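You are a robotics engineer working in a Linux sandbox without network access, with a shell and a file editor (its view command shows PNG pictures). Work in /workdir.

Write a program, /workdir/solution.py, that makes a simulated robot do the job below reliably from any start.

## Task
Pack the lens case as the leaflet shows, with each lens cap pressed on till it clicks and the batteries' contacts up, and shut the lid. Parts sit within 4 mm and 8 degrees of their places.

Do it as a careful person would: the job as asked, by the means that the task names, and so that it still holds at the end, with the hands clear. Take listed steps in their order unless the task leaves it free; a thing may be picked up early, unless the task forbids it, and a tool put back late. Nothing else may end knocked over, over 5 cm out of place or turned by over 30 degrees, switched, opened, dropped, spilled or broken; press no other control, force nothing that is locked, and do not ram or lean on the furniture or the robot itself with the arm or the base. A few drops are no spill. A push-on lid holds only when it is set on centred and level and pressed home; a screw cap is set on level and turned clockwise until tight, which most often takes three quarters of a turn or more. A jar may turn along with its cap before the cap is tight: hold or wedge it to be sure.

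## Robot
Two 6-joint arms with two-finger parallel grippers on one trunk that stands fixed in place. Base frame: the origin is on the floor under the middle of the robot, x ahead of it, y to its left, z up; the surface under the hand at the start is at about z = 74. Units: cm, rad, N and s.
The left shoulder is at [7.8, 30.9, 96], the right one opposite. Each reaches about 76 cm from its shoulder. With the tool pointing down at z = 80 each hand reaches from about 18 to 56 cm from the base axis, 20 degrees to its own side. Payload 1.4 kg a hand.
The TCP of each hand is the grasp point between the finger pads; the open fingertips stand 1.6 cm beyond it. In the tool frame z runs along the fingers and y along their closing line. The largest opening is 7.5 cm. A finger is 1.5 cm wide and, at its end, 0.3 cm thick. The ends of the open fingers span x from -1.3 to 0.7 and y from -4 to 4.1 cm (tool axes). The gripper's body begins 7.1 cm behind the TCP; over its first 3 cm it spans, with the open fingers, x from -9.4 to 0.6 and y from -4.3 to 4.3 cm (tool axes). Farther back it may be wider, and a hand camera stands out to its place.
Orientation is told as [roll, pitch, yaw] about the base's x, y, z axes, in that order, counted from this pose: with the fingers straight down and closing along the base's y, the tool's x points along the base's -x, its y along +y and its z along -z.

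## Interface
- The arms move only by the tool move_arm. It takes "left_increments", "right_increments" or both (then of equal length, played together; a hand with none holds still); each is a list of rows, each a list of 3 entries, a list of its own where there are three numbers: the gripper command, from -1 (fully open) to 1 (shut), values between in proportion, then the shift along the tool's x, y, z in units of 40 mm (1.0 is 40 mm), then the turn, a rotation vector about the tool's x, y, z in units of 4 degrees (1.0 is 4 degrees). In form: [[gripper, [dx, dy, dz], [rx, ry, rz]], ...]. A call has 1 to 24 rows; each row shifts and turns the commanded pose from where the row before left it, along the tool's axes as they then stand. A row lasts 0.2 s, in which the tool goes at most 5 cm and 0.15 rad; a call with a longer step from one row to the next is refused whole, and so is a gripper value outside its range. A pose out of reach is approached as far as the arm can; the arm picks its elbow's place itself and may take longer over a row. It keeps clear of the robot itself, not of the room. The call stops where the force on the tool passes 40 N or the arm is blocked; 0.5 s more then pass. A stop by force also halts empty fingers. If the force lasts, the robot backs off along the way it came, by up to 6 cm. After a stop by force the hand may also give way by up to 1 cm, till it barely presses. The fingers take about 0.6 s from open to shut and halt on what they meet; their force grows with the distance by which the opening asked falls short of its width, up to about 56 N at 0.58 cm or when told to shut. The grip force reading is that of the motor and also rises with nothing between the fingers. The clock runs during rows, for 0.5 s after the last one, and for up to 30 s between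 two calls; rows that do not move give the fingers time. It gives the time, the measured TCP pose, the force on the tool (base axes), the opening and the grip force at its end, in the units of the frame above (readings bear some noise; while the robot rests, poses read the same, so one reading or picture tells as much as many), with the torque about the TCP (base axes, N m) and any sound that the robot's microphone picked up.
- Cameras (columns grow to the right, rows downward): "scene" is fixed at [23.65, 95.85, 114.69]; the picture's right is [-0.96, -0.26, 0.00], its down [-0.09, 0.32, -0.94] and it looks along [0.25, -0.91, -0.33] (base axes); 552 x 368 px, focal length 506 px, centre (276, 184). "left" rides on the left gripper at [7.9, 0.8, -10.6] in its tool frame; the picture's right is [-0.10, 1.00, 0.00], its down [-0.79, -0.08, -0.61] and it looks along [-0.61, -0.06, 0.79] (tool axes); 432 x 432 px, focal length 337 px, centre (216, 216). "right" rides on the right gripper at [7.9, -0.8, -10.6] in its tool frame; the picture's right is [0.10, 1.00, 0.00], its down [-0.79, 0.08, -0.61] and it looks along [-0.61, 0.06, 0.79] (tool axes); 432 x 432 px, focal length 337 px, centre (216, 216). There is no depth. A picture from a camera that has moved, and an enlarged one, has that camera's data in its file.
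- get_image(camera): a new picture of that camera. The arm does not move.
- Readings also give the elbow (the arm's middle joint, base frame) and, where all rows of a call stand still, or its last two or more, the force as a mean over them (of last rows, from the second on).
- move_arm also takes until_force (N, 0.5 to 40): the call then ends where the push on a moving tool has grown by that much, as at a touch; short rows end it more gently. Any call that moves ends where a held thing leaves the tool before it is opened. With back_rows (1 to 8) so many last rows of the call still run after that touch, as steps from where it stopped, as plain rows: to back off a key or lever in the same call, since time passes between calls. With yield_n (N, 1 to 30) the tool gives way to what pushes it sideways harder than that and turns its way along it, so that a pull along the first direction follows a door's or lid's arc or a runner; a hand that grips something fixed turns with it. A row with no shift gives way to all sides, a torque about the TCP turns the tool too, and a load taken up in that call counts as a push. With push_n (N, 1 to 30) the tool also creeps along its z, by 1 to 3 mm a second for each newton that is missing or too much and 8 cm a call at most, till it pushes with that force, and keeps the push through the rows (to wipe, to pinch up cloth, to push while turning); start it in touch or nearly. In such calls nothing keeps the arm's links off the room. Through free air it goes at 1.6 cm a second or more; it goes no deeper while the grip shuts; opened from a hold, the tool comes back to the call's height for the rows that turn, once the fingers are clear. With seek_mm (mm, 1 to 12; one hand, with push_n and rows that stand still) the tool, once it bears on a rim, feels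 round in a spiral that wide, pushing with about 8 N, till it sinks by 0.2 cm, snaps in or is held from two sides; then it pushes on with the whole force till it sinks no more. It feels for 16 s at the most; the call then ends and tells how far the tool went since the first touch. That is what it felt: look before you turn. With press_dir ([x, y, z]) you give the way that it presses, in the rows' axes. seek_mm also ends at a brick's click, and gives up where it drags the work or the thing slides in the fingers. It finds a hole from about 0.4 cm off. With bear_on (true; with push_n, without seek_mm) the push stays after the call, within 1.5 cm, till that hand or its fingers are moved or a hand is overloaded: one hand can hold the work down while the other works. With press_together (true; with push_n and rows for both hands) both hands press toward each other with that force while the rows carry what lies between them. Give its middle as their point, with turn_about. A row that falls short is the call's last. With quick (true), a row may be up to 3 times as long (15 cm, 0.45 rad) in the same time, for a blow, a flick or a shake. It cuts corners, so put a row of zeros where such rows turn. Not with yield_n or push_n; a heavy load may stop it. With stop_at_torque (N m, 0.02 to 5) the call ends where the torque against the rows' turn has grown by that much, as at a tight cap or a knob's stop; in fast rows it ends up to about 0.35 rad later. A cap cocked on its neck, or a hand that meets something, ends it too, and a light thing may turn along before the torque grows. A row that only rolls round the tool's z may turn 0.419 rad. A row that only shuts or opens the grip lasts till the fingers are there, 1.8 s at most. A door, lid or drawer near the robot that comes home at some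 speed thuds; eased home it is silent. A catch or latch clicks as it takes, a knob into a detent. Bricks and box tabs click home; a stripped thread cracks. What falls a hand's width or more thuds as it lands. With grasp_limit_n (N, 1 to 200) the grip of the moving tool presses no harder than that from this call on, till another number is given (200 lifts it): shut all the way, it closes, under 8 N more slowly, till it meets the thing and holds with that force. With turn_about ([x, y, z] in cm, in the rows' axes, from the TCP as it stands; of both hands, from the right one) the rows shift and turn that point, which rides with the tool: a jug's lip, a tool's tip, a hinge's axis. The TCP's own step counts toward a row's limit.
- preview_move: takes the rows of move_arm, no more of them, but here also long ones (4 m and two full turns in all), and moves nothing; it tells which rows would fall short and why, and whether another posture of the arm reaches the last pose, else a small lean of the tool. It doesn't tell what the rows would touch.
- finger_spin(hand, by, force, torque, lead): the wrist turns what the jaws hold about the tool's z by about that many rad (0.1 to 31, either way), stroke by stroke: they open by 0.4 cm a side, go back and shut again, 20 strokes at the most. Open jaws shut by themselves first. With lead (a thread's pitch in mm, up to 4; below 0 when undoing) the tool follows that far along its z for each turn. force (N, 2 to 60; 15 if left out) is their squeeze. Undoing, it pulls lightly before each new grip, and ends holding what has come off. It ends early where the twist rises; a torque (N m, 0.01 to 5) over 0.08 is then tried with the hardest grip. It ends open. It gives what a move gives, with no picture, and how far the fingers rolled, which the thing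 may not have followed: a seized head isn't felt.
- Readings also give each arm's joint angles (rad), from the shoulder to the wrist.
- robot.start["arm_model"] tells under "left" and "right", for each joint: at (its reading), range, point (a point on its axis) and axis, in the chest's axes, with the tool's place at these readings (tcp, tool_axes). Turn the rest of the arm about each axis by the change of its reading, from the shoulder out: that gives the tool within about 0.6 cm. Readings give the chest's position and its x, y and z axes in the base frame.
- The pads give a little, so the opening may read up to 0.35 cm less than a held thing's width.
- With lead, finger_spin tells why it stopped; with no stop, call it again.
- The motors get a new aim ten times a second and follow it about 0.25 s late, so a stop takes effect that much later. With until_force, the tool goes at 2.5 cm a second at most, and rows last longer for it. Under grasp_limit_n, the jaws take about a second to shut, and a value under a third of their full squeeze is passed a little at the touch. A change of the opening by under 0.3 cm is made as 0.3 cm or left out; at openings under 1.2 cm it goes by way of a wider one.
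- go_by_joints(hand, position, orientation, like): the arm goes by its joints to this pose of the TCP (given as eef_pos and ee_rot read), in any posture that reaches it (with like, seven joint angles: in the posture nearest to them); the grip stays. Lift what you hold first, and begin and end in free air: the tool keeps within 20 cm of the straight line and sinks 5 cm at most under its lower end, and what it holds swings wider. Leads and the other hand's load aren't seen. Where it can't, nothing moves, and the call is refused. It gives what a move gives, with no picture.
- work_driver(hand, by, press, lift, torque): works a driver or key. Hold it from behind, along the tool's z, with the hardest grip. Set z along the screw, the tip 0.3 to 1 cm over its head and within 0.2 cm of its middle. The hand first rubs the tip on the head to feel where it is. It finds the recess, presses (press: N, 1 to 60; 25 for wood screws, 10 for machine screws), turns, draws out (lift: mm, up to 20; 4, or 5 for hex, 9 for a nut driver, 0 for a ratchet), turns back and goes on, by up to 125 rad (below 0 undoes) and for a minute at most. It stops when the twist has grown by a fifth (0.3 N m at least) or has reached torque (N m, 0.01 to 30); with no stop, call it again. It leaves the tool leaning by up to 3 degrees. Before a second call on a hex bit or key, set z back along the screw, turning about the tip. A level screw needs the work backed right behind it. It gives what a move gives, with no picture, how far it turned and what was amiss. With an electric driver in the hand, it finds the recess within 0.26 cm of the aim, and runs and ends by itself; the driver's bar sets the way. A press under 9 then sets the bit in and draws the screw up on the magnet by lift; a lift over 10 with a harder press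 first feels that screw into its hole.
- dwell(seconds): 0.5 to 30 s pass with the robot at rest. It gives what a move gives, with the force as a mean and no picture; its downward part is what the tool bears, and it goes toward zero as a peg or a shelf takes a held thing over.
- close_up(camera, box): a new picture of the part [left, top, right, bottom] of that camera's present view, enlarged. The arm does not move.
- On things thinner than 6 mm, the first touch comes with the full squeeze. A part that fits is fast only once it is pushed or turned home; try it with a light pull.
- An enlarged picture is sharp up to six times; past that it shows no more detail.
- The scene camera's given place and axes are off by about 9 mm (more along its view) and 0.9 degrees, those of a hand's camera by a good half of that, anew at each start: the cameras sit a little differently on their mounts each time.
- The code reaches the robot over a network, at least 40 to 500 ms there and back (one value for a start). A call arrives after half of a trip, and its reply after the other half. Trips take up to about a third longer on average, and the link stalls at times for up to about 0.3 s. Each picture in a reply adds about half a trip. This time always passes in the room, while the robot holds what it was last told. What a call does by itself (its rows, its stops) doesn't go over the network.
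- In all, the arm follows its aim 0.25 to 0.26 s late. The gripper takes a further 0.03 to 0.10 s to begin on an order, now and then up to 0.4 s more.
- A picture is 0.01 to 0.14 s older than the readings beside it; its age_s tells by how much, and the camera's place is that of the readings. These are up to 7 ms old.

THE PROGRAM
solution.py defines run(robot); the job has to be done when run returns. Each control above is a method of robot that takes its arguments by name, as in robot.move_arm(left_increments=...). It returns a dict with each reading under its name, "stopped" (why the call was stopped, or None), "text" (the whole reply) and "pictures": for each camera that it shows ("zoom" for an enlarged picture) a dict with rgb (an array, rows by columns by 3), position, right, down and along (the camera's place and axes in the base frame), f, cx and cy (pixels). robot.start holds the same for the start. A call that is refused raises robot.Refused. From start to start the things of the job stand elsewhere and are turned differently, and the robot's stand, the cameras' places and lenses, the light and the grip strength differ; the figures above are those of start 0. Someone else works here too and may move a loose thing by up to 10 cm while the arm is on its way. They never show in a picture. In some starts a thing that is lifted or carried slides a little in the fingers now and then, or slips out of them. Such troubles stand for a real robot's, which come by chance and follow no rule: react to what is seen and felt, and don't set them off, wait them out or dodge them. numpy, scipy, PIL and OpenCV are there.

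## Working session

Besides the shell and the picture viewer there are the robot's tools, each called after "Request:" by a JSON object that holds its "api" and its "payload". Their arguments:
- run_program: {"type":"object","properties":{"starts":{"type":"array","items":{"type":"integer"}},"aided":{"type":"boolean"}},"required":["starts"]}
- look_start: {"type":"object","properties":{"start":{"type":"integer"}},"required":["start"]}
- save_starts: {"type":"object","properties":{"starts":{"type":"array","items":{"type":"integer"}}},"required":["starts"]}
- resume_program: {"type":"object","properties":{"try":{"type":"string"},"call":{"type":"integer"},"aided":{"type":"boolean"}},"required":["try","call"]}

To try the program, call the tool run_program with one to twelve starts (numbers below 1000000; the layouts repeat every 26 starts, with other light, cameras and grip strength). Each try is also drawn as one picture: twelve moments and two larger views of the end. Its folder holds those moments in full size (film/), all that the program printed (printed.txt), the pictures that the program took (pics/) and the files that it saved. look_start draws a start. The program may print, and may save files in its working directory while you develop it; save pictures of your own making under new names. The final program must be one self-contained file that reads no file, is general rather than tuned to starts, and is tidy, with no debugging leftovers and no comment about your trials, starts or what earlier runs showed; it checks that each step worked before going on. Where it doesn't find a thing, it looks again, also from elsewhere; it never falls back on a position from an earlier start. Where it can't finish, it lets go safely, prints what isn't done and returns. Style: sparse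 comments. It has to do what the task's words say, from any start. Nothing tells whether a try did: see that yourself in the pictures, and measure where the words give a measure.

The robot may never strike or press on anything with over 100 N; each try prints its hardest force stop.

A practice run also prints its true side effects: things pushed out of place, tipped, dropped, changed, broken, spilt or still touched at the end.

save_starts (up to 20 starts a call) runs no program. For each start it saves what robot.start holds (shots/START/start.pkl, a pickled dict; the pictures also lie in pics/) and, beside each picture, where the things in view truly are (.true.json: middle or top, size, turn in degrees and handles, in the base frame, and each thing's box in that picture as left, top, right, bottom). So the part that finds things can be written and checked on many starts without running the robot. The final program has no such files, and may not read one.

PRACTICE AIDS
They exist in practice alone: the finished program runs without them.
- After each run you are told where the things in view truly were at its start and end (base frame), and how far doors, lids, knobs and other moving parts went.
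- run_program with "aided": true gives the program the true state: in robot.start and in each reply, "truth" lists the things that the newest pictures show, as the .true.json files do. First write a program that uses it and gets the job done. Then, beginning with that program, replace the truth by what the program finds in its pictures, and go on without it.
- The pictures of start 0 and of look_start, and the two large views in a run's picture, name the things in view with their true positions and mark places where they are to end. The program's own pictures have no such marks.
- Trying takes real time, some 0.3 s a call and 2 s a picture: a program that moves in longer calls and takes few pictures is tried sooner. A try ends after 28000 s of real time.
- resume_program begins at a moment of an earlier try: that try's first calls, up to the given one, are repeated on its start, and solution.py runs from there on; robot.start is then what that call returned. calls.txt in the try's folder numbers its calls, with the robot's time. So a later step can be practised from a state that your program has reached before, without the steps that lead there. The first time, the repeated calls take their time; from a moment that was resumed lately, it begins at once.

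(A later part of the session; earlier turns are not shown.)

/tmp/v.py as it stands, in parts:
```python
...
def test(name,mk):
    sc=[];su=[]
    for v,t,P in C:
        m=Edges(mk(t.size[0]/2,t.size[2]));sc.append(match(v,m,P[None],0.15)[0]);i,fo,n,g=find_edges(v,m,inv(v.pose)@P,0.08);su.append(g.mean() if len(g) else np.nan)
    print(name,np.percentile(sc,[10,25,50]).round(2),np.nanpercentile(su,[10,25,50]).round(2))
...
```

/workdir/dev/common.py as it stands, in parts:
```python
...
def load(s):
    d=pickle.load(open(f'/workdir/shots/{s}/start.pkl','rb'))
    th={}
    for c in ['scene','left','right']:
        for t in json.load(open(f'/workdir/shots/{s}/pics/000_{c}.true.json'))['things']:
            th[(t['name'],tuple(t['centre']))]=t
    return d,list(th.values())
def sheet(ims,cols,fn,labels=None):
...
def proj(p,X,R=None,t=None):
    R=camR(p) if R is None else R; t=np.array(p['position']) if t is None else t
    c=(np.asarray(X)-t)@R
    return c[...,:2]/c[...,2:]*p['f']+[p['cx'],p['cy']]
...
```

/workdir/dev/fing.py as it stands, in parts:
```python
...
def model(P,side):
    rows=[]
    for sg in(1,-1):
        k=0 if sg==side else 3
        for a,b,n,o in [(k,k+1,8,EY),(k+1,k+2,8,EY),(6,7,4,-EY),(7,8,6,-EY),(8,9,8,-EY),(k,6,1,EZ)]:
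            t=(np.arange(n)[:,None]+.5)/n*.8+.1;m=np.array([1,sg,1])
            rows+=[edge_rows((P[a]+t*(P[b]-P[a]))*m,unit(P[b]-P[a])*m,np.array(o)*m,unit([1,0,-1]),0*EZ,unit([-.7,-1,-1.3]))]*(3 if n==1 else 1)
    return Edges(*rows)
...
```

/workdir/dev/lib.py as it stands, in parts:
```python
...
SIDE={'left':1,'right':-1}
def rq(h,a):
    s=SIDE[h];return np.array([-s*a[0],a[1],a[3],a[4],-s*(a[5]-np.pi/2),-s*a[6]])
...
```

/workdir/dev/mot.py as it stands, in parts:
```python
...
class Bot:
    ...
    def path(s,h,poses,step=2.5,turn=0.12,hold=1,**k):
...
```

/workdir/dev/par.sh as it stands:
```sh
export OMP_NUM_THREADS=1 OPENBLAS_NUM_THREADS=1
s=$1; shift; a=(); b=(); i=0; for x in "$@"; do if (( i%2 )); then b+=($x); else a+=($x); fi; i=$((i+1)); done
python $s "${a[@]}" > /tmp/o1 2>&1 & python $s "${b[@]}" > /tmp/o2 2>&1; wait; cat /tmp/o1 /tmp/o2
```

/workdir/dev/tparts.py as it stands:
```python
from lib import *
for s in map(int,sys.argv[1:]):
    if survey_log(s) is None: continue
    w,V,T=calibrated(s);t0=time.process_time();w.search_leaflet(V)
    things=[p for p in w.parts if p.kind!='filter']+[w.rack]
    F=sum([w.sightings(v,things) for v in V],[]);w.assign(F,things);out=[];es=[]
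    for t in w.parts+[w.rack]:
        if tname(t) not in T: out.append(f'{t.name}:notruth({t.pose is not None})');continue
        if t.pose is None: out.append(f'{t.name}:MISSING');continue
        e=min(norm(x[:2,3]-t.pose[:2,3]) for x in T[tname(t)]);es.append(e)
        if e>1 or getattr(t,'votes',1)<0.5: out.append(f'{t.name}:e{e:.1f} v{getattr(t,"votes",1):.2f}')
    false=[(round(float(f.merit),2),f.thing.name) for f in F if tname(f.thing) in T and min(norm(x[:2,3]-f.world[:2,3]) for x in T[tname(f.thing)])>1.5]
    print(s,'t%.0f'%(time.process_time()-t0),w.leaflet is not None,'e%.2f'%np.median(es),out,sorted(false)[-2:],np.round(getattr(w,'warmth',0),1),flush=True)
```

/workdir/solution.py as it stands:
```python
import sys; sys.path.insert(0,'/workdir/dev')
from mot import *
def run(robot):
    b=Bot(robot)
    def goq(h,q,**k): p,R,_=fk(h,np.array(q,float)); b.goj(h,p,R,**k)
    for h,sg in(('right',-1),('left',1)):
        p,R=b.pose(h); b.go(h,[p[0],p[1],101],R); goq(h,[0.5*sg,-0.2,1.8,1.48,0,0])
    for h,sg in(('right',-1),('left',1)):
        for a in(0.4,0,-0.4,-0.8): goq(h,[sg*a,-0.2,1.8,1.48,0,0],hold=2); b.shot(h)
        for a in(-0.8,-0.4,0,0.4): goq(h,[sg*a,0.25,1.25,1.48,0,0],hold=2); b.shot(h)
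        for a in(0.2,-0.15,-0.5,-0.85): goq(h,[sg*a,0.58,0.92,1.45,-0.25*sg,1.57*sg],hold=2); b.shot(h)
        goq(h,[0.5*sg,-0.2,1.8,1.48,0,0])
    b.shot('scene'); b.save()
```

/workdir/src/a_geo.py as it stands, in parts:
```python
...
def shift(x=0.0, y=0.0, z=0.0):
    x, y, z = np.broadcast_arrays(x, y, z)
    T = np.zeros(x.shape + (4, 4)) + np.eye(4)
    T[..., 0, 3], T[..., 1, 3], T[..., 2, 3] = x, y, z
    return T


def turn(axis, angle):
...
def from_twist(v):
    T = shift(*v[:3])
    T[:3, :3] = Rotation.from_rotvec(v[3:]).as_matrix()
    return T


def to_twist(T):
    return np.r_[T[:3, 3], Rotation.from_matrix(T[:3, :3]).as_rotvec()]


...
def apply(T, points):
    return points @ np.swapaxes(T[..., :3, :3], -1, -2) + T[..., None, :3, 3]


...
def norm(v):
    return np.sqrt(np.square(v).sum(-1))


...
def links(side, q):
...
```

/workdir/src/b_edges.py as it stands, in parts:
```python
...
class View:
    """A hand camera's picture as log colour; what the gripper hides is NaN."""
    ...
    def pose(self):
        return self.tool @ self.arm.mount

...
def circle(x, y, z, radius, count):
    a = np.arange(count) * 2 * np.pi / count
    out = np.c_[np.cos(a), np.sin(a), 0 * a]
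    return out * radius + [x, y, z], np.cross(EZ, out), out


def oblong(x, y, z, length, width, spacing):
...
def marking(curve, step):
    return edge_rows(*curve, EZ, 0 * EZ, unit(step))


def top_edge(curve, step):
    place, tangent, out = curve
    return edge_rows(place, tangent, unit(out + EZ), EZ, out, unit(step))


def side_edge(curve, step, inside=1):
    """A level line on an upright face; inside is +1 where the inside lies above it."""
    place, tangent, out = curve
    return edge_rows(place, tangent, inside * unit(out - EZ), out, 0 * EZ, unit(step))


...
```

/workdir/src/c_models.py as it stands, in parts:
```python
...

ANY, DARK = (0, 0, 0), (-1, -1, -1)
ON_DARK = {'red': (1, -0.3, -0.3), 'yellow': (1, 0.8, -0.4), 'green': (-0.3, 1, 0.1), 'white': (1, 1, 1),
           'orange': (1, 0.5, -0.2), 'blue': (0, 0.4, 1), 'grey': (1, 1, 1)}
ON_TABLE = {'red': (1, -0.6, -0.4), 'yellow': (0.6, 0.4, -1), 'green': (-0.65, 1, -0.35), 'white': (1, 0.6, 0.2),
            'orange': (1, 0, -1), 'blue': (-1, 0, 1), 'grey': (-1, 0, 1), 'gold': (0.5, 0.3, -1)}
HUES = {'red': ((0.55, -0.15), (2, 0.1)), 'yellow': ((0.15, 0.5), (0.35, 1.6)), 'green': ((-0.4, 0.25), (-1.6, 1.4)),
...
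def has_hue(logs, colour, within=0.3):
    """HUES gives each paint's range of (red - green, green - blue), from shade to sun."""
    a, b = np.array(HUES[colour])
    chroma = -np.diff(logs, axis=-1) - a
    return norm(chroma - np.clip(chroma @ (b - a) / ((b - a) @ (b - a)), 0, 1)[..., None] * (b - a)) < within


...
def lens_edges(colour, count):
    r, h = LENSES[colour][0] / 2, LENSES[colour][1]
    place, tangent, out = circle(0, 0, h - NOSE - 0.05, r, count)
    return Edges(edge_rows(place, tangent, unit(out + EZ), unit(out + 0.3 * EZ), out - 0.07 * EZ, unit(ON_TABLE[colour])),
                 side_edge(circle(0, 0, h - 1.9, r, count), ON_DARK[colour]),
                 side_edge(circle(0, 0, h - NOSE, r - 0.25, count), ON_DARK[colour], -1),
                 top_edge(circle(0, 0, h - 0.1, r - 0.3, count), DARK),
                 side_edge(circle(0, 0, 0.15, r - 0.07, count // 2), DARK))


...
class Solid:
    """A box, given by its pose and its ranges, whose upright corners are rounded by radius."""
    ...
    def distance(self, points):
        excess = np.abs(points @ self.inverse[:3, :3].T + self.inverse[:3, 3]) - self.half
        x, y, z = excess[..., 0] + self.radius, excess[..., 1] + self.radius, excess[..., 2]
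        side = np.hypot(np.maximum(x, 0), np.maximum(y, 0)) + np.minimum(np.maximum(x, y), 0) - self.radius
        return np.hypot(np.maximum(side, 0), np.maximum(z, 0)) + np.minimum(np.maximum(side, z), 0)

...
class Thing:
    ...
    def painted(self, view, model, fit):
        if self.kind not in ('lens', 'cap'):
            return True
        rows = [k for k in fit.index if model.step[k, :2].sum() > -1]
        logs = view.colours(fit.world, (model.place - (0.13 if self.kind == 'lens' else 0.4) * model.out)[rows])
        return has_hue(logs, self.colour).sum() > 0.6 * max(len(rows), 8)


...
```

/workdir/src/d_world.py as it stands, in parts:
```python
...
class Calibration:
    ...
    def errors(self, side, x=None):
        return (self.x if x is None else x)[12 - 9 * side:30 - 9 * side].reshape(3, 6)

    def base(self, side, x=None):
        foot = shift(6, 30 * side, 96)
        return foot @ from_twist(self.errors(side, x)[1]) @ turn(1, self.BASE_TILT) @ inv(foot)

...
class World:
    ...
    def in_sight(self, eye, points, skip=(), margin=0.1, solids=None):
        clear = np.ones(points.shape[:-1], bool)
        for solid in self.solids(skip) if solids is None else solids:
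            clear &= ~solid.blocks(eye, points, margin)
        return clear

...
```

```bash
cd /workdir; cat >> /tmp/v.py <<'E'
print()
for st in ((0.45,-0.25,-1),(0.5,-0.1,-1)):
    test(f'rim {st}',lambda r,h:top_edge(circle(0,0,h-0.1,r-0.3,64),st))
    test(f'foot {st}',lambda r,h:side_edge(circle(0,0,0.15,r-0.07,64),st))
for d in (0.5,0.55,0.6,0.65):
  for st in ((-1,-0.3,0.6),(-1,-0.5,0.4),(-1,-.2,.8)): test(f'glass {d} {st}',lambda r,h:marking(circle(0,0,h-.05,r-d,64),st))
E
python /tmp/v.py | tail -16
```

```text
rim (0.45, -0.25, -1) [-0.01  0.34  0.7 ] [0.5  0.69 0.89]
foot (0.45, -0.25, -1) [0.32 0.5  0.79] [0.75 0.87 1.  ]
rim (0.5, -0.1, -1) [0.05 0.38 0.69] [0.46 0.62 0.86]
foot (0.5, -0.1, -1) [0.36 0.48 0.74] [0.71 0.88 1.  ]
glass 0.5 (-1, -0.3, 0.6) [0.15 0.39 0.6 ] [0.64 0.75 0.88]
glass 0.5 (-1, -0.5, 0.4) [0.11 0.42 0.63] [0.21 0.39 0.58]
glass 0.5 (-1, -0.2, 0.8) [0.17 0.37 0.52] [0.43 0.64 0.73]
glass 0.55 (-1, -0.3, 0.6) [0.12 0.4  0.66] [0.67 0.8  0.91]
glass 0.55 (-1, -0.5, 0.4) [0.06 0.39 0.69] [0.22 0.41 0.62]
glass 0.55 (-1, -0.2, 0.8) [0.15 0.4  0.59] [0.44 0.67 0.8 ]
glass 0.6 (-1, -0.3, 0.6) [0.09 0.39 0.67] [0.66 0.78 0.88]
glass 0.6 (-1, -0.5, 0.4) [0.02 0.34 0.7 ] [0.26 0.42 0.62]
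glass 0.6 (-1, -0.2, 0.8) [0.16 0.39 0.6 ] [0.45 0.7  0.83]
glass 0.65 (-1, -0.3, 0.6) [0.05 0.3  0.65] [0.61 0.72 0.81]
glass 0.65 (-1, -0.5, 0.4) [-0.02  0.19  0.65] [0.24 0.44 0.64]
glass 0.65 (-1, -0.2, 0.8) [0.17 0.36 0.62] [0.42 0.69 0.84]
```

```bash
cd /workdir; python - <<'E'
p='src/c_models.py';s=open(p).read()
s=s.replace("ANY, DARK = (0, 0, 0), (-1, -1, -1)","ANY = (0, 0, 0)")
s=s.replace("'grey': (-1, 0, 1), 'gold': (0.5, 0.3, -1)}","'grey': (-1, 0, 1), 'gold': (0.5, 0.3, -1),\n            'black': (0.45, -0.25, -1)}")
s=s.replace("'grey': (1, 1, 1)}","'grey': (1, 1, 1), 'glass': (-1, -0.3, 0.6)}")
s=s.replace('''                 top_edge(circle(0, 0, h - 0.1, r - 0.3, count), DARK),
                 side_edge(circle(0, 0, 0.15, r - 0.07, count // 2), DARK))''','''                 marking(circle(0, 0, h - 0.05, r - 0.55, count // 3), ON_DARK['glass']),
                 top_edge(circle(0, 0, h - 0.1, r - 0.3, count // 2), ON_TABLE['black']),
                 side_edge(circle(0, 0, 0.15, r - 0.07, count // 2), ON_TABLE['black']))''')
s=s.replace("rows = [k for k in fit.index if model.step[k, :2].sum() > -1]","rows = [k for k in fit.index if self.kind == 'cap' or 1 < self.size[2] - model.place[k, 2] < 2]")
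s=s.replace("(0.13 if self.kind == 'lens' else 0.4)","(0.15 if self.kind == 'lens' else 0.4)")
s=s.replace("return has_hue(logs, self.colour).sum() > 0.6 * max(len(rows), 8)","return has_hue(logs, self.colour).sum() > 0.5 * max(len(rows), 10)")
open(p,'w').write(s)
E
bash dev/par.sh dev/tparts.py $(seq 0 24)
```

```text
0 t20 True e0.26 ['green lens:e0.5 v0.21', 'yellow cap:MISSING'] [(0.35, 'white cap'), (0.36, 'rack')] [ 1.2  0.1 -1.5]
2 t24 True e0.31 [] [(0.5, 'rack'), (0.68, 'white cap')] [ 1.3  0.2 -1.3]
4 t18 True e0.20 ['green lens:e0.1 v0.41'] [(0.36, 'white cap'), (0.41, 'rack')] [ 1.2  0.3 -0.9]
6 t19 True e0.36 ['green lens:e0.5 v0.35', 'white lens:e0.5 v0.29', 'red cap:e0.4 v0.30'] [(0.37, 'white cap'), (0.48, 'white cap')] [ 1.5  0.3 -1.2]
8 t21 True e0.17 ['red lens:e0.2 v0.47'] [(0.45, 'white cap'), (0.46, 'white cap')] [ 1.   0.  -1.5]
10 t21 True e0.25 ['yellow cap:e0.3 v0.27'] [(0.36, 'rack'), (0.5, 'rack')] [ 1.1  0.  -1. ]
12 t20 True e0.17 ['green lens:MISSING'] [(0.44, 'rack'), (0.55, 'rack')] [ 1.2  0.1 -1.5]
14 t20 True e0.10 ['red lens:e0.3 v0.21', 'yellow lens:e0.3 v0.42'] [(0.43, 'white cap'), (0.58, 'rack')] [ 1.5  0.3 -1.4]
16 t14 True e0.23 ['red lens:e0.3 v0.29', 'green lens:e0.3 v0.17'] [(0.42, 'yellow cap'), (0.55, 'rack')] [ 1.2  0.  -1.2]
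18 t19 True e0.20 [] [(0.55, 'rack'), (0.68, 'white cap')] [ 1.4 -0.1 -1.5]
20 t17 True e0.24 [] [(0.52, 'white cap'), (0.58, 'white cap')] [ 1.4 -0.1 -1.3]
24 t13 True e0.16 ['yellow lens:e0.2 v0.15'] [(0.44, 'rack'), (0.45, 'white cap')] [ 1.8  0.3 -1.4]
1 t20 True e0.25 ['white lens:MISSING', 'green cap:e0.5 v0.49'] [(0.37, 'white cap'), (0.44, 'rack')] [ 1.1  0.1 -0.9]
3 t23 True e0.39 [] [(0.42, 'rack'), (0.46, 'rack')] [ 1.  -0.1 -1.5]
5 t17 True e0.25 [] [(0.38, 'white cap'), (0.48, 'white cap')] [ 1.4 -0.1 -1.5]
7 t18 True e0.35 ['red lens:MISSING', 'orange filter:e1.3 v1.00', 'blue filter:e1.2 v1.00', 'grey filter:e1.3 v1.00', 'rack:e1.3 v2.91'] [(0.5, 'rack'), (0.52, 'rack')] [ 0.8  0.3 -0.3]
9 t20 True e0.11 [] [(0.4, 'white cap'), (0.45, 'rack')] [ 1.6 -0.1 -1.5]
11 t20 True e0.14 ['yellow lens:e0.3 v0.25', 'green cap:e0.2 v0.40'] [(0.44, 'white cap'), (0.56, 'white cap')] [ 1.6 -0.1 -1.4]
13 t18 True e0.24 ['red lens:e0.0 v0.32', 'green lens:e0.3 v0.41', 'white cap:e34.4 v0.25'] [(0.44, 'rack'), (0.49, 'white cap')] [ 1.3  0.2 -1.6]
15 t19 True e0.16 [] [(0.4, 'rack'), (0.52, 'rack')] [ 0.9  0.1 -1.3]
17 t16 True e0.18 [] [(0.43, 'white cap'), (0.48, 'white cap')] [ 1.6  0.1 -1.5]
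19 t14 False e0.21 ['white cap:MISSING', 'rack:e0.2 v0.21'] [(0.36, 'white cap'), (0.38, 'white cap')] [ 1.2 -0.  -1.4]
21 t17 True e0.20 ['yellow lens:e0.1 v0.30', 'white cap:MISSING'] [(0.36, 'rack'), (0.38, 'white cap')] [ 1.1  0.2 -1.4]
23 t16 False e0.89 ['red lens:e1.5 v0.21', 'yellow lens:e2.7 v0.43', 'green lens:e1.8 v0.71', 'white lens:e0.3 v0.16', 'orange filter:e2.9 v1.00', 'blue filter:e2.7 v1.00', 'grey filter:e2.7 v1.00', 'rack:e2.7 v0.13'] [(0.62, 'green lens'), (0.62, 'white cap')] [ 0.8  0.3 -0. ]
```

```bash
cd /workdir; cat > src/e_body.py <<'E'


# The arms' shape as balls (x, y, z, radius), and paths that keep it clear of things.

def balls(a, b, count):
    return np.linspace(a, b, count)


FINGER = np.vstack([balls((0.45, 0.15, 1.45, 0.2), (0.35, 0.35, -1.2, 0.35), 5),
                    balls((-0.4, 0.12, 1.45, 0.17), (-1.7, 0.15, 0.15, 0.2), 3),
                    balls((-2.5, 0.2, -0.8, 0.25), (-4.8, 0.3, -3.4, 0.3), 4),
                    balls((0.15, 0.6, -2.3, 0.6), (-0.4, 1.4, -5.3, 1.3), 3),
                    balls((-1.2, 0.3, -1.2, 0.35), (-3.2, 0.9, -4.8, 0.9), 3),
                    balls((-6.3, 0.4, -4.1, 0.4), (-9.1, 0.5, -4.8, 0.5), 3),
                    balls((-3.5, 1.2, -6.5, 1.3), (-8.3, 1.0, -6.5, 1.2), 3)])
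PALM = np.vstack([balls((x, -2.9, -8.4, 2.1), (x, 2.9, -8.4, 2.1), 3) for x in (-1, -4.4, -7.8)]
                 + [balls((-4.4, 0, -11.5, 3.6), (-4.4, 0, -16.6, 3.6), 3),
                    balls((1.5, 0, -12.3, 1.3), (5.5, 0, -12.3, 1.3), 3), [[8.5, 0, -11.5, 2.3]]])
WRIST_BALLS = np.array([[0, 0, 0, 4.5], [0, 0, 4, 4], [-4, 0, WRIST, 4], [3, 0, WRIST, 3.5]])
FORE_BALLS = balls((0, 0, 0, 5), (0, 0, FORE - 4, 4), 6)
UPPER_BALLS = balls((0, 0, 8, 5), (0, 0, UPPER - 5, 5), 3)
STAND = [Solid(shift(), (-20, 14), (-45, 45), (0, 91), owner='stand')]


def hand_balls(width):
    finger = FINGER + [0, width / 2, 0, 0]
    return np.vstack([finger, finger * [1, -1, 1, 1], PALM])


def part_balls(thing, hold):
    """A held part's rims, in the tool frame."""
    x, y, z = thing.size
    rim = oblong(0, 0, 0, x, y, 1.0)[0] if thing.period else circle(0, 0, 0, x / 2, 14)[0]
    points = apply(hold, np.vstack([rim + EZ * h for h in np.linspace(0, z, int(z / 2) + 2)] + [0 * EZ]))
    return np.c_[points, np.zeros(len(points))]
E
cat > /tmp/v.py <<'E'
import sys;sys.path.insert(0,'/workdir/dev')
from lib import *
from common import proj
ims=[]
for s in (0,4,10,13,16,22):
    d,th=load(s);p=d['pictures']['scene'];im=(255*(np.array(p['rgb'])/255.)**.6).astype(np.uint8);k=1.15;im=cv2.resize(im,None,fx=k,fy=k,interpolation=cv2.INTER_CUBIC)
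    print(d['chest position'],[ (fk(SIDE[h],rq(h,d[h+'_joint angles']))[:3,3]-d[h+'_eef_pos']).round(2) for h in SIDE])
    for h in SIDE:
        L=links(SIDE[h],rq(h,d[h+'_joint angles']))
        for T,B in zip(L,(UPPER_BALLS,FORE_BALLS,WRIST_BALLS,hand_balls(7.5))):
            X=apply(T,B[:,:3]);uv=proj(p,X)*k;z=(X-p['position'])@np.array(p['along'])
            for u,r in zip(uv,B[:,3]/z*p['f']*k): cv2.circle(im,(int(u[0]),int(u[1])),int(r),(255,0,255),1)
    ims.append(im)
sheet(ims,3,'view/a.png')
E
python /tmp/v.py; ls runs/009_start3 runs/009_start3/film
```

```text
[-0.0, 0.0, 95.99] [array([-0.02,  0.05, -0.02]), array([ 0.02,  0.02, -0.01])]
[0.01, -0.02, 96.01] [array([-0.  , -0.02, -0.01]), array([-0.01,  0.  , -0.02])]
[0.02, 0.01, 95.99] [array([-0.03,  0.04, -0.05]), array([-0.01,  0.05, -0.03])]
[-0.01, -0.01, 96.0] [array([-0., -0.,  0.]), array([ 0.03,  0.03, -0.01])]
[-0.0, -0.02, 95.99] [array([ 0.  ,  0.04, -0.05]), array([ 0.03,  0.  , -0.05])]
[-0.02, -0.0, 95.99] [array([-0.03,  0.01,  0.  ]), array([ 0.03,  0.06, -0.01])]
runs/009_start3:
calls.txt
film
film.png
log.pkl
pics
printed.txt
solution.py

runs/009_start3/film:
00_0s.png
01_12s.png
02_18s.png
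03_28s.png
04_33s.png
05_48s.png
06_55s.png
07_66s.png
08_71s.png
09_81s.png
10_90s.png
11_94s.png
```

View /workdir/view/a.png

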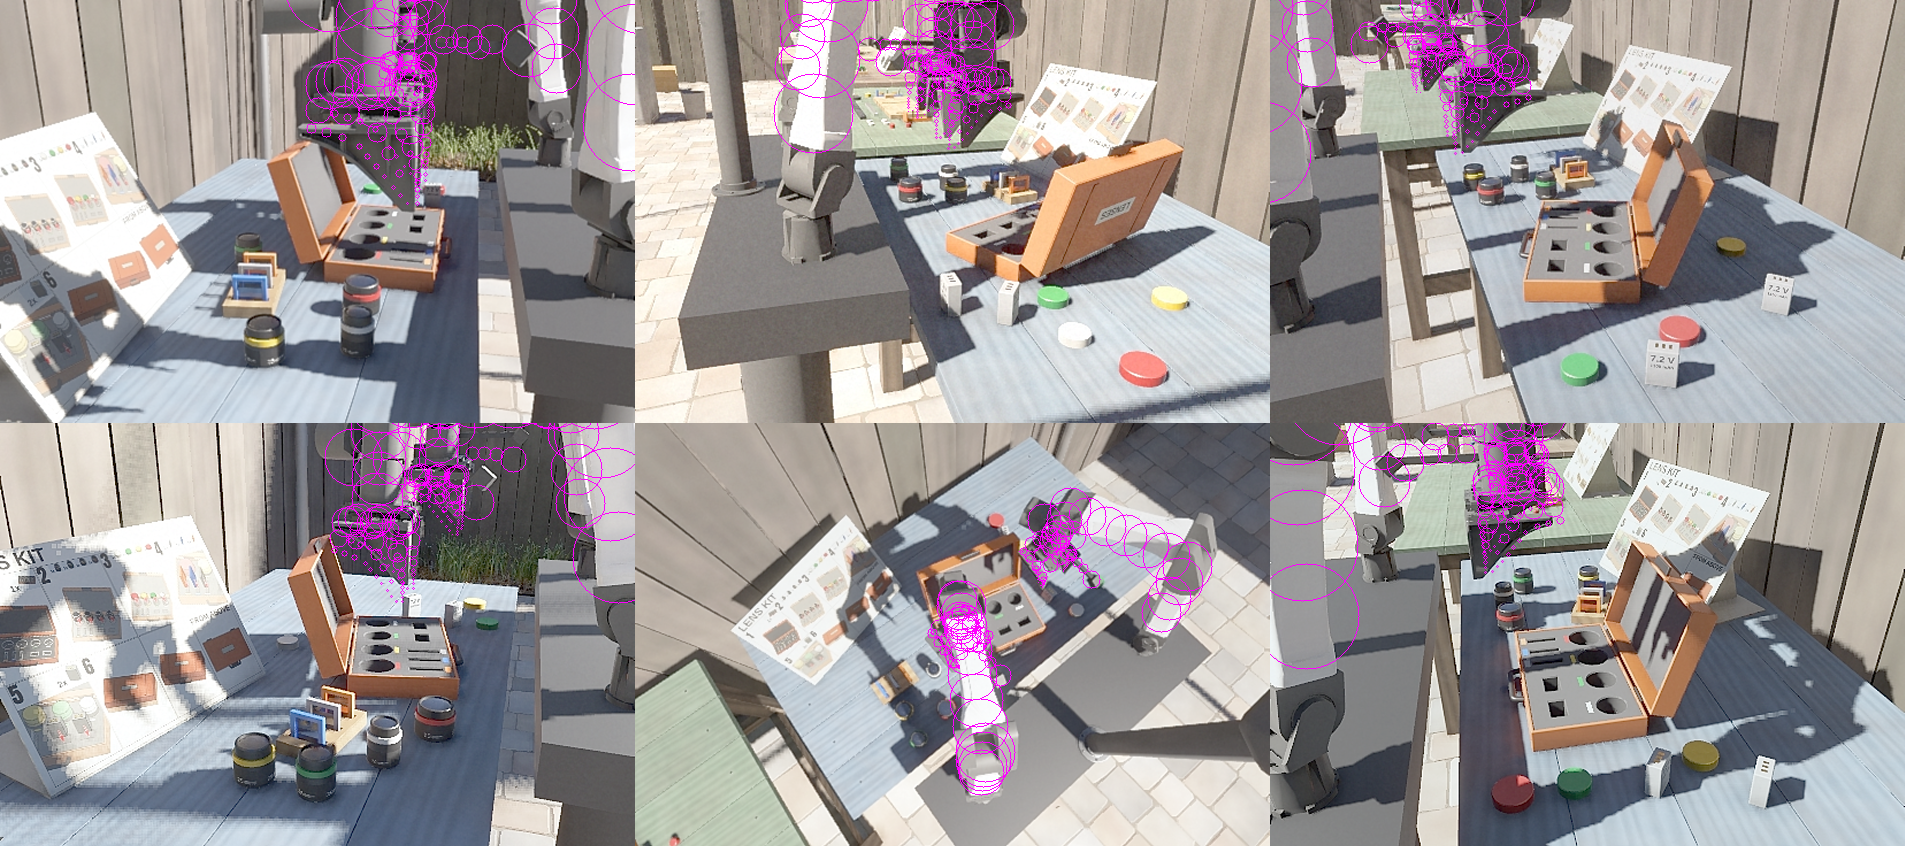

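```bash
cd /workdir; grep -n "def rpy2R" -A4 dev/kin.py; cat runs/009_start3/calls.txt | head -8; python - <<'E'
import pickle
d=pickle.load(open('shots/0/start.pkl','rb'));print([k for k in d]);print({k:v for k,v in d['pictures']['left'].items() if k!='rgb'})
A=pickle.load(open('runs/010_start21/log.pkl','rb'));print({k:v for k,v in A[1]['pic'].items() if k!='rgb'});print(A[1]['read'])
E
grep -h -i -r "sound\|click\|thud" runs/*/printed.txt | sort | uniq -c | head; grep -h "STOP" runs/*/printed.txt | cut -c1-200| sort | uniq -c | head
```

```text
7:def rpy2R(r): return Rot.from_euler('xyz',r).as_matrix()@DOWN
8-def R2rpy(R): return Rot.from_matrix(R@DOWN).as_euler('xyz')
9-BASE={'left':np.array([6.,30.,96.]),'right':np.array([6.,-30.,96.])}
10-L1,L2,L3,L4,OFF,BEND=26.4,25.23,7.41,16.64,4.4,0.240
11-LO=np.array([-2.5,-1.53,0.035,-1.535,-1.53,-2.059]); HI=np.array([2.5,2.05,3.05,1.535,1.53,2.059])
1 1.3 s move_arm
2 4.3 s move_arm
3 5.8 s move_arm
4 8.2 s move_arm
5 9.6 s move_arm
6 9.9 s get_image
7 12.3 s move_arm
8 12.6 s get_image
['stopped', 'text', 't', 'left_eef_pos', 'left_ee_rot', 'left_ft_force', 'left_ft_torque', 'left_gripper_width', 'left_finger_force', 'left_joint angles', 'left_elbow', 'right_eef_pos', 'right_ee_rot', 'right_ft_force', 'right_ft_torque', 'right_gripper_width', 'right_finger_force', 'right_joint angles', 'right_elbow', 'chest position', 'chest axes', 'pictures', 'arm_model']
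{'position': array([ 20.47,  43.59, 110.73]), 'right': array([0.0983, 0.9952, 0.0064]), 'down': array([ 0.7864, -0.0816,  0.6123]), 'along': array([ 0.6099, -0.0552, -0.7906]), 'f': 337.2, 'cx': 216.0, 'cy': 216.0, 'age_s': 0.035}
{'position': array([28.76, 27.48, 99.1 ]), 'right': array([ 0.2445,  0.9697, -0.006 ]), 'down': array([ 0.7681, -0.1899,  0.6115]), 'along': array([ 0.5918, -0.1542, -0.7912]), 'f': 1138.2, 'cx': 199.1, 'cy': 447.2, 'age_s': 0.018}
{'stopped': None, 't': 10.3, 'left_eef_pos': [36.48, 25.47, 88.43], 'left_ee_rot': [-0.007, 0.002, -0.148], 'left_ft_force': [-0.9, 0.1, -0.9], 'left_mean force': [-3.64, 1.13, -0.23], 'left_ft_torque': [0.01, 0.06, -0.04], 'left_gripper_width': 7.5, 'left_finger_force': 0.1, 'left_joint angles': [0.145, 0.367, 0.0, 1.777, 1.002, 1.564, -0.003], 'left_elbow': [17.3, 28.31, 120.6], 'right_eef_pos': [24.83, -40.21, 100.19], 'right_ee_rot': [-0.012, 0.013, -0.003], 'right_ft_force': [2.1, -0.8, 1.3], 'right_mean force': [1.42, -0.16, 0.71], 'right_ft_torque': [-0.06, 0.02, 0.0], 'right_gripper_width': 7.5, 'right_finger_force': 0.1, 'right_joint angles': [-0.403, -0.061, 0.0, 1.799, 1.408, 1.588, -0.401], 'right_elbow': [6.4, -30.19, 122.39], "left joints allow a turn about the tool's z of": [2.094, -2.094], 'chest position': [0.01, -0.0, 96.01], 'chest axes': [[1.0, 0.0, 0.0], [0.0, 1.0, 0.0], [0.0, 0.0, 1.0]], 'truth': [{'name': 'lens case', 'centre': [46.0, 0.4, 75.9], 'size': [31.0, 20.0, 3.8], 'yaw': -77.0, 'tilt': 0, 'foot_top_z': [74.0, 77.8]}, {'name': 'red-ringed lens', 'centre': [39.7, 25.0, 76.4], 'size': [5.5, 5.5, 4.8], 'yaw': -169.0, 'tilt': 0, 'foot_top_z': [74.0, 78.8]}, {'name': 'yellow-ringed lens', 'centre': [27.2, 15.2, 76.6], 'size': [5.1, 5.1, 5.2], 'yaw': 140.0, 'tilt': 0, 'foot_top_z': [74.0, 79.2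]}, {'name': 'green-ringed lens', 'centre': [48.1, 32.1, 76.7], 'size': [4.7, 4.7, 5.5], 'yaw': -166.0, 'tilt': 0, 'foot_top_z': [74.0, 79.5]}, {'name': 'white-ringed lens', 'centre': [32.0, 29.1, 76.9], 'size': [4.3, 4.3, 5.8], 'yaw': -151.0, 'tilt': 0, 'foot_top_z': [74.0, 79.8]}, {'name': 'orange filter', 'centre': [57.4, 28.3, 77.1], 'size': [0.8, 5.0, 5.0], 'yaw': -92.0, 'tilt': 0, 'foot_top_z': [74.6, 79.6]}, {'name': 'blue filter', 'centre': [57.7, 36.7, 77.1], 'size': [0.8, 5.0, 5.0], 'yaw': -92.0, 'tilt': 0, 'foot_top_z': [74.6, 79.6]}, {'name': 'grey filter', 'centre': [57.6, 32.5, 77.1], 'size': [0.8, 5.0, 5.0], 'yaw': -92.0, 'tilt': 0, 'foot_top_z': [74.6, 79.6]}, {'name': 'camera battery', 'centre': [32.4, -26.6, 76.6], 'size': [3.8, 2.2, 5.2], 'yaw': 109.0, 'tilt': 0, 'foot_top_z': [74.0, 79.2]}, {'name': 'camera battery', 'centre': [30.9, -34.9, 76.6], 'size': [3.8, 2.2, 5.2], 'yaw': 39.0, 'tilt': 0, 'foot_top_z': [74.0, 79.2]}, {'name': 'red lens cap', 'centre': [47.7, -29.3, 74.7], 'size': [5.5, 5.5, 1.4], 'yaw': -60.0, 'tilt': 0, 'foot_top_z': [74.0, 75.4]}, {'name': 'yellow lens cap', 'centre': [56.7, -35.7, 74.7], 'size': [5.1, 5.1, 1.4], 'yaw': -118.0, 'tilt': 0, 'foot_top_z': [74.0, 75.4]}, {'name': 'green lens cap', 'centre': [39.0, -26.5, 74.7], 'size': [4.7, 4.7, 1.4], 'yaw': 36.0, 'tilt': 0, 'foot_top_z': [74.0, 75.4]}, {'name': 'filter rack', 'centre': [57.6, 32.5, 75.0], 'size': [13.0, 7.2, 2.0], 'yaw': -92.0, 'tilt': 0, 'foot_top_z': [74.0, 76.0]}, {'name': 'lens case lid', 'centre': [61.5, 3.9, 85.5], 'handles': [[62.0, 4.0, 95.3]], 'moves': 'turns', 'axis': [-0.22, 0.98, 0.0], 'pivot': [55.9, 2.6, 77.8], 'now': 108.0, 'shut_open': [0.0, 108.0]}, {'name': 'leaflet', 'centre': [76.8, 31.0, 87.3], 'size': [42.0, 19.3, 26.5], 'yaw': -93.0, 'tilt':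 0, 'foot_top_z': [74.0, 100.5]}]}
      1 STOP stopped in row 6 (right hand): the force on the tool passed its limit at 45 N (the readings are from after the stop); the commanded pose is now the measured one
```

```bash
cd /workdir; cat > src/f_arm.py <<'E'


class Trouble(Exception):
    """A step didn't go as planned; the caller may try again."""


LEVER = np.array([40, 40, 32, 22, 18, 10])
RANDOM = np.random.default_rng(0)


class Arm:
    def __init__(self, robot, world, side):
        self.robot, self.world, self.side = robot, world, side
        self.name = 'left' if side > 0 else 'right'
        self.read(robot.start)
        self.aim = fk(side, self.q)
        self.grip, self.held, self.hold, self.other = -1.0, None, None, None
        self.park = np.array([0.75 * side, -0.3, 1.75, 1.48, 0, 0])

    def read(self, reply):
        roll, pitch, yaw = reply[self.name + '_ee_rot']
        self.q = ik(self.side, shift(*reply[self.name + '_eef_pos']) @ turn(2, yaw) @ turn(1, pitch) @ turn(0, roll) @ DOWN)
        self.width, self.force = reply[self.name + '_gripper_width'], np.array(reply[self.name + '_ft_force'])
        self.stopped, self.text = reply['stopped'], reply['text']

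    def tool_at(self, q):
        return self.world.calibration.tool(self.side, q)

    def joints(self, T):
        return self.world.calibration.joints(self.side, T)

    @property
    def tool(self):
        return self.tool_at(self.q)

    @property
    def mount(self):
        return self.world.calibration.mount(self.side)

    def frames(self, q):
        cal = self.world.calibration
        return [cal.base(self.side) @ T for T in links(self.side, q + cal.errors(self.side)[0])]

    def solids(self, q):
        upper, fore, wrist, tool = self.frames(q)
        return [Solid(upper, (-5, 5), (-5, 5), (-10, UPPER + 4)), Solid(fore, (-5, 5), (-5, 5), (0, FORE + 4)),
                Solid(wrist, (-8, 6), (-5, 5), (0, WRIST + 4)), Solid(tool, (-10, 11), (-7, 7), (-17, 5))]

    def gaps(self, q, solids, width=None, load=None):
        """For each posture, the distance from the solids (4 at most) and the height over the table."""
        hand = hand_balls(self.width if width is None else width)
        shapes = UPPER_BALLS, FORE_BALLS, WRIST_BALLS, hand if load is None else np.vstack([hand, load])
        points = np.concatenate([apply(T, s[:, :3]) for T, s in zip(self.frames(q), shapes)], -2)
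        radii = np.broadcast_to(np.concatenate([s[:, 3] for s in shapes]), points.shape[:-1]).ravel()
        shape, points = points.shape[:-1], points.reshape(-1, 3)
        low, gap = points[:, 2] - radii, np.full(len(points), 4.0)
        for solid in solids:
            near = np.flatnonzero(low < solid.pose[2, 3] + np.abs(solid.pose[2, :3]) @ solid.half + 4)
            near = near[norm(points[near] - solid.pose[:3, 3]) < norm(solid.half) + radii[near] + 4]
            gap[near] = np.minimum(gap[near], solid.distance(points[near]) - radii[near])
        return np.stack([gap.reshape(shape).min(-1), low.reshape(shape).min(-1) - TABLE], -1)

    def obstacles(self, skip=()):
        return self.world.solids((self.held, *skip)) + STAND + self.other.solids(self.other.q)

    @property
    def load(self):
        return None if self.held is None else part_balls(self.held, self.hold)

    def play(self, poses, rest=1, **options):
        """Commands the tool through poses as the readings would give them. Says if it went without a stop."""
        poses = list(poses)
        poses += (poses[-1:] or [self.aim]) * rest
        for start in range(0, len(poses), 24):
            rows = []
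            for T in poses[start:start + 24]:
                step, self.aim = to_twist(inv(self.aim) @ T), T
                rows.append([self.grip, (step[:3] / 4).tolist(), (step[3:] / (4 * DEG)).tolist()])
            self.read(self.robot.move_arm(**{self.name + '_increments': rows}, **options))
            if self.stopped:
                self.aim = fk(self.side, self.q)
                return False
        return True

    def line(self, T, step=1.0, rest=1, **options):
        """Straight to the true pose T. The aim stays where it is put, so that a push can be taken back."""
        goal = fk(self.side, self.joints(T))
        way = np.r_[goal[:3, 3] - self.aim[:3, 3], to_twist(inv(self.aim) @ goal)[3:]]
        count = int(max(norm(way[:3]) / step, norm(way[3:]) / min(0.06 * step + 0.02, 0.14))) + 1
        poses = [shift(*way[:3] * k) @ self.aim @ from_twist(np.r_[0, 0, 0, way[3:] * k])
                 for k in np.arange(1, count + 1) / count]
        return self.play(poses, rest, **options)

    def go(self, T, step=1.0):
        """Straight through free air; the joints' sag and friction are taken up into the aim."""
        if not self.line(T, step):
            raise Trouble(f'the {self.name} hand met something')
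        self.aim = fk(self.side, self.q)

    def settle(self, T, within=0.07, tries=6):
        for _ in range(tries):
            error = to_twist(inv(self.tool) @ T)
            if norm(error[:3]) < within and norm(error[3:]) < within / 6:
                break
            self.go(T)

    def set_width(self, width, rows=1, **options):
        self.grip = float(np.clip(1 - width / 3.75, -1, 1))
        self.play([], rows, **options)

    def route(self, goal, solids):
        """Postures to pass on the way. Margins shrink toward an end that is itself close to something."""
        load, ends = self.load, np.array([self.q, goal])
        at_ends = self.gaps(ends, solids, load=load)

        def free(a, b):
            qs = np.linspace(a, b, int(norm((b - a) * LEVER) / 1.3) + 2)
            away = norm((qs[:, None] - ends) * LEVER)[..., None]
            need = np.minimum((at_ends - 0.15 + away * [0.15, 0.3]).min(1), [2.5, 8.0])
            return (self.gaps(qs, solids, load=load) >= need).all()

        trees = [[ends[0]]], [[ends[1]]]
        found = free(*ends) and [ends[0], ends[1]]
        for spread in np.linspace(3, 22, 14):
            if found:
                break
            vias = ends[0] + (ends[1] - ends[0]) * RANDOM.uniform(-0.2, 1.2, (150, 1)).clip(0, 1)
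            vias = np.clip(vias + RANDOM.normal(0, spread, vias.shape) / LEVER, Q_LOW, Q_HIGH)
            vias = vias[(self.gaps(vias, solids, load=load) > np.minimum(at_ends.min(0) + 1, [2.5, 8])).all(1)]
            for via in sorted(vias, key=lambda v: norm((ends - v) * LEVER).sum())[:16]:
                joined = [next((path + [via] for path in sorted(tree, key=lambda p: norm((p[-1] - via) * LEVER))[:2]
                                if free(path[-1], via)), None) for tree in trees]
                if all(joined):
                    found = joined[0] + joined[1][-2::-1]
                    break
                for tree, path in zip(trees, joined):
                    tree += [path] if path else []
        if not found:
            raise Trouble(f'no way for the {self.name} arm')
        for k in range(len(found) - 2, 0, -1):
            if free(found[k - 1], found[k + 1]):
                del found[k]
        return found

    def travel(self, goal, skip=()):
        solids = self.obstacles(skip)
        path, poses = self.route(goal, solids), []
        for a, b in zip(path, path[1:]):
            qs = np.linspace(a, b, int(norm((b - a) * LEVER) * 3) + 2)
            Ts, room = fk(self.side, qs), self.gaps(qs, solids, load=self.load).min(1)
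            steps = inv(Ts[:-1]) @ Ts[1:]
            turns = Rotation.from_matrix(steps[:, :3, :3]).magnitude()
            time = np.r_[0, np.cumsum(np.maximum(norm(steps[:, :3, 3]), 29 * turns) / np.clip(0.6 + 0.85 * room[1:], 1, 4))]
            shares = np.interp(np.linspace(0, time[-1], int(time[-1]) + 2)[1:], time, np.linspace(0, 1, len(qs)))
            poses += list(fk(self.side, a + (b - a) * np.r_[shares, 1][:, None]))
        if not self.play(poses):
            raise Trouble(f'the {self.name} arm met something')
        self.aim = fk(self.side, self.q)

    def look(self, points=None):
        """A picture; given points, an enlarged one of the square that holds them."""
        if points is None:
            picture = self.robot.get_image(camera=self.name)['pictures'][self.name]
        else:
            whole = self.robot.start['pictures'][self.name]
            X = apply(inv(self.tool @ self.mount), points)
            uv = X[:, :2] / np.maximum(X[:, 2:], 1) * whole['f'] + [whole['cx'], whole['cy']]
            size = len(whole['rgb'])
            side = int(np.clip(np.ptp(uv, axis=0).max(), size / 6, size))
            left, top = np.clip((uv.min(0) + uv.max(0) - side) / 2, 0, size - side).astype(int).tolist()
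            picture = self.robot.close_up(camera=self.name, box=[left, top, left + side, top + side])['pictures']['zoom']
        return View(picture, self)

    def sees(self, q, points, solids):
        """Which points lie, from each posture, in the part of the picture that the fingers leave free."""
        cameras = self.tool_at(q) @ self.mount
        X = apply(inv(cameras), points)
        u, v = np.abs(X[..., 0] / X[..., 2]), X[..., 1] / X[..., 2]
        shown = (X[..., 2] > 8) & (v > -0.56) & ((u < 0.56) & (v < -0.16) | (u < 0.17) & (v < 0.22))
        return shown & self.world.in_sight(cameras[..., None, :3, 3], points + 0 * X, solids=solids, margin=0.5)

    def postures(self, count):
        q = RANDOM.uniform([-1.25, -0.6, 0.5, 0.3, -0.9, -1.95], [1.25, 1.3, 2.3, 1.48, 0.9, 1.95], (count, 6))
        tool = fk(self.side, q)
        return q[(np.abs(tool[:, 2, 3] - 95) < 12) & (tool[:, 2, 2] < -0.55) & (tool[:, 0, 3] > 20)]

    def go_to_best(self, q, cost):
        """Goes to the cheapest of these postures that is well clear of everything and can be got to."""
        q = q[np.argsort(cost)[:min(400, np.isfinite(cost).sum())]]
        for goal in q[(self.gaps(q, self.obstacles(), load=self.load) > [3, 8.5]).all(1)][:4]:
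            try:
                self.route(goal, self.obstacles())
            except Trouble:
                continue
            self.travel(goal)
            return True
        return False
E
cat > dev/build.py <<'E'
import sys,glob
s=''.join(open(f).read() for f in sorted(glob.glob('/workdir/src/[a-z]_*.py')))
for f in sys.argv[1:]: s+='\n\n'+open(f).read()
open('/workdir/solution.py','w').write(s);print(len(s.splitlines()),'lines')
E
```

```text
(no output)
```

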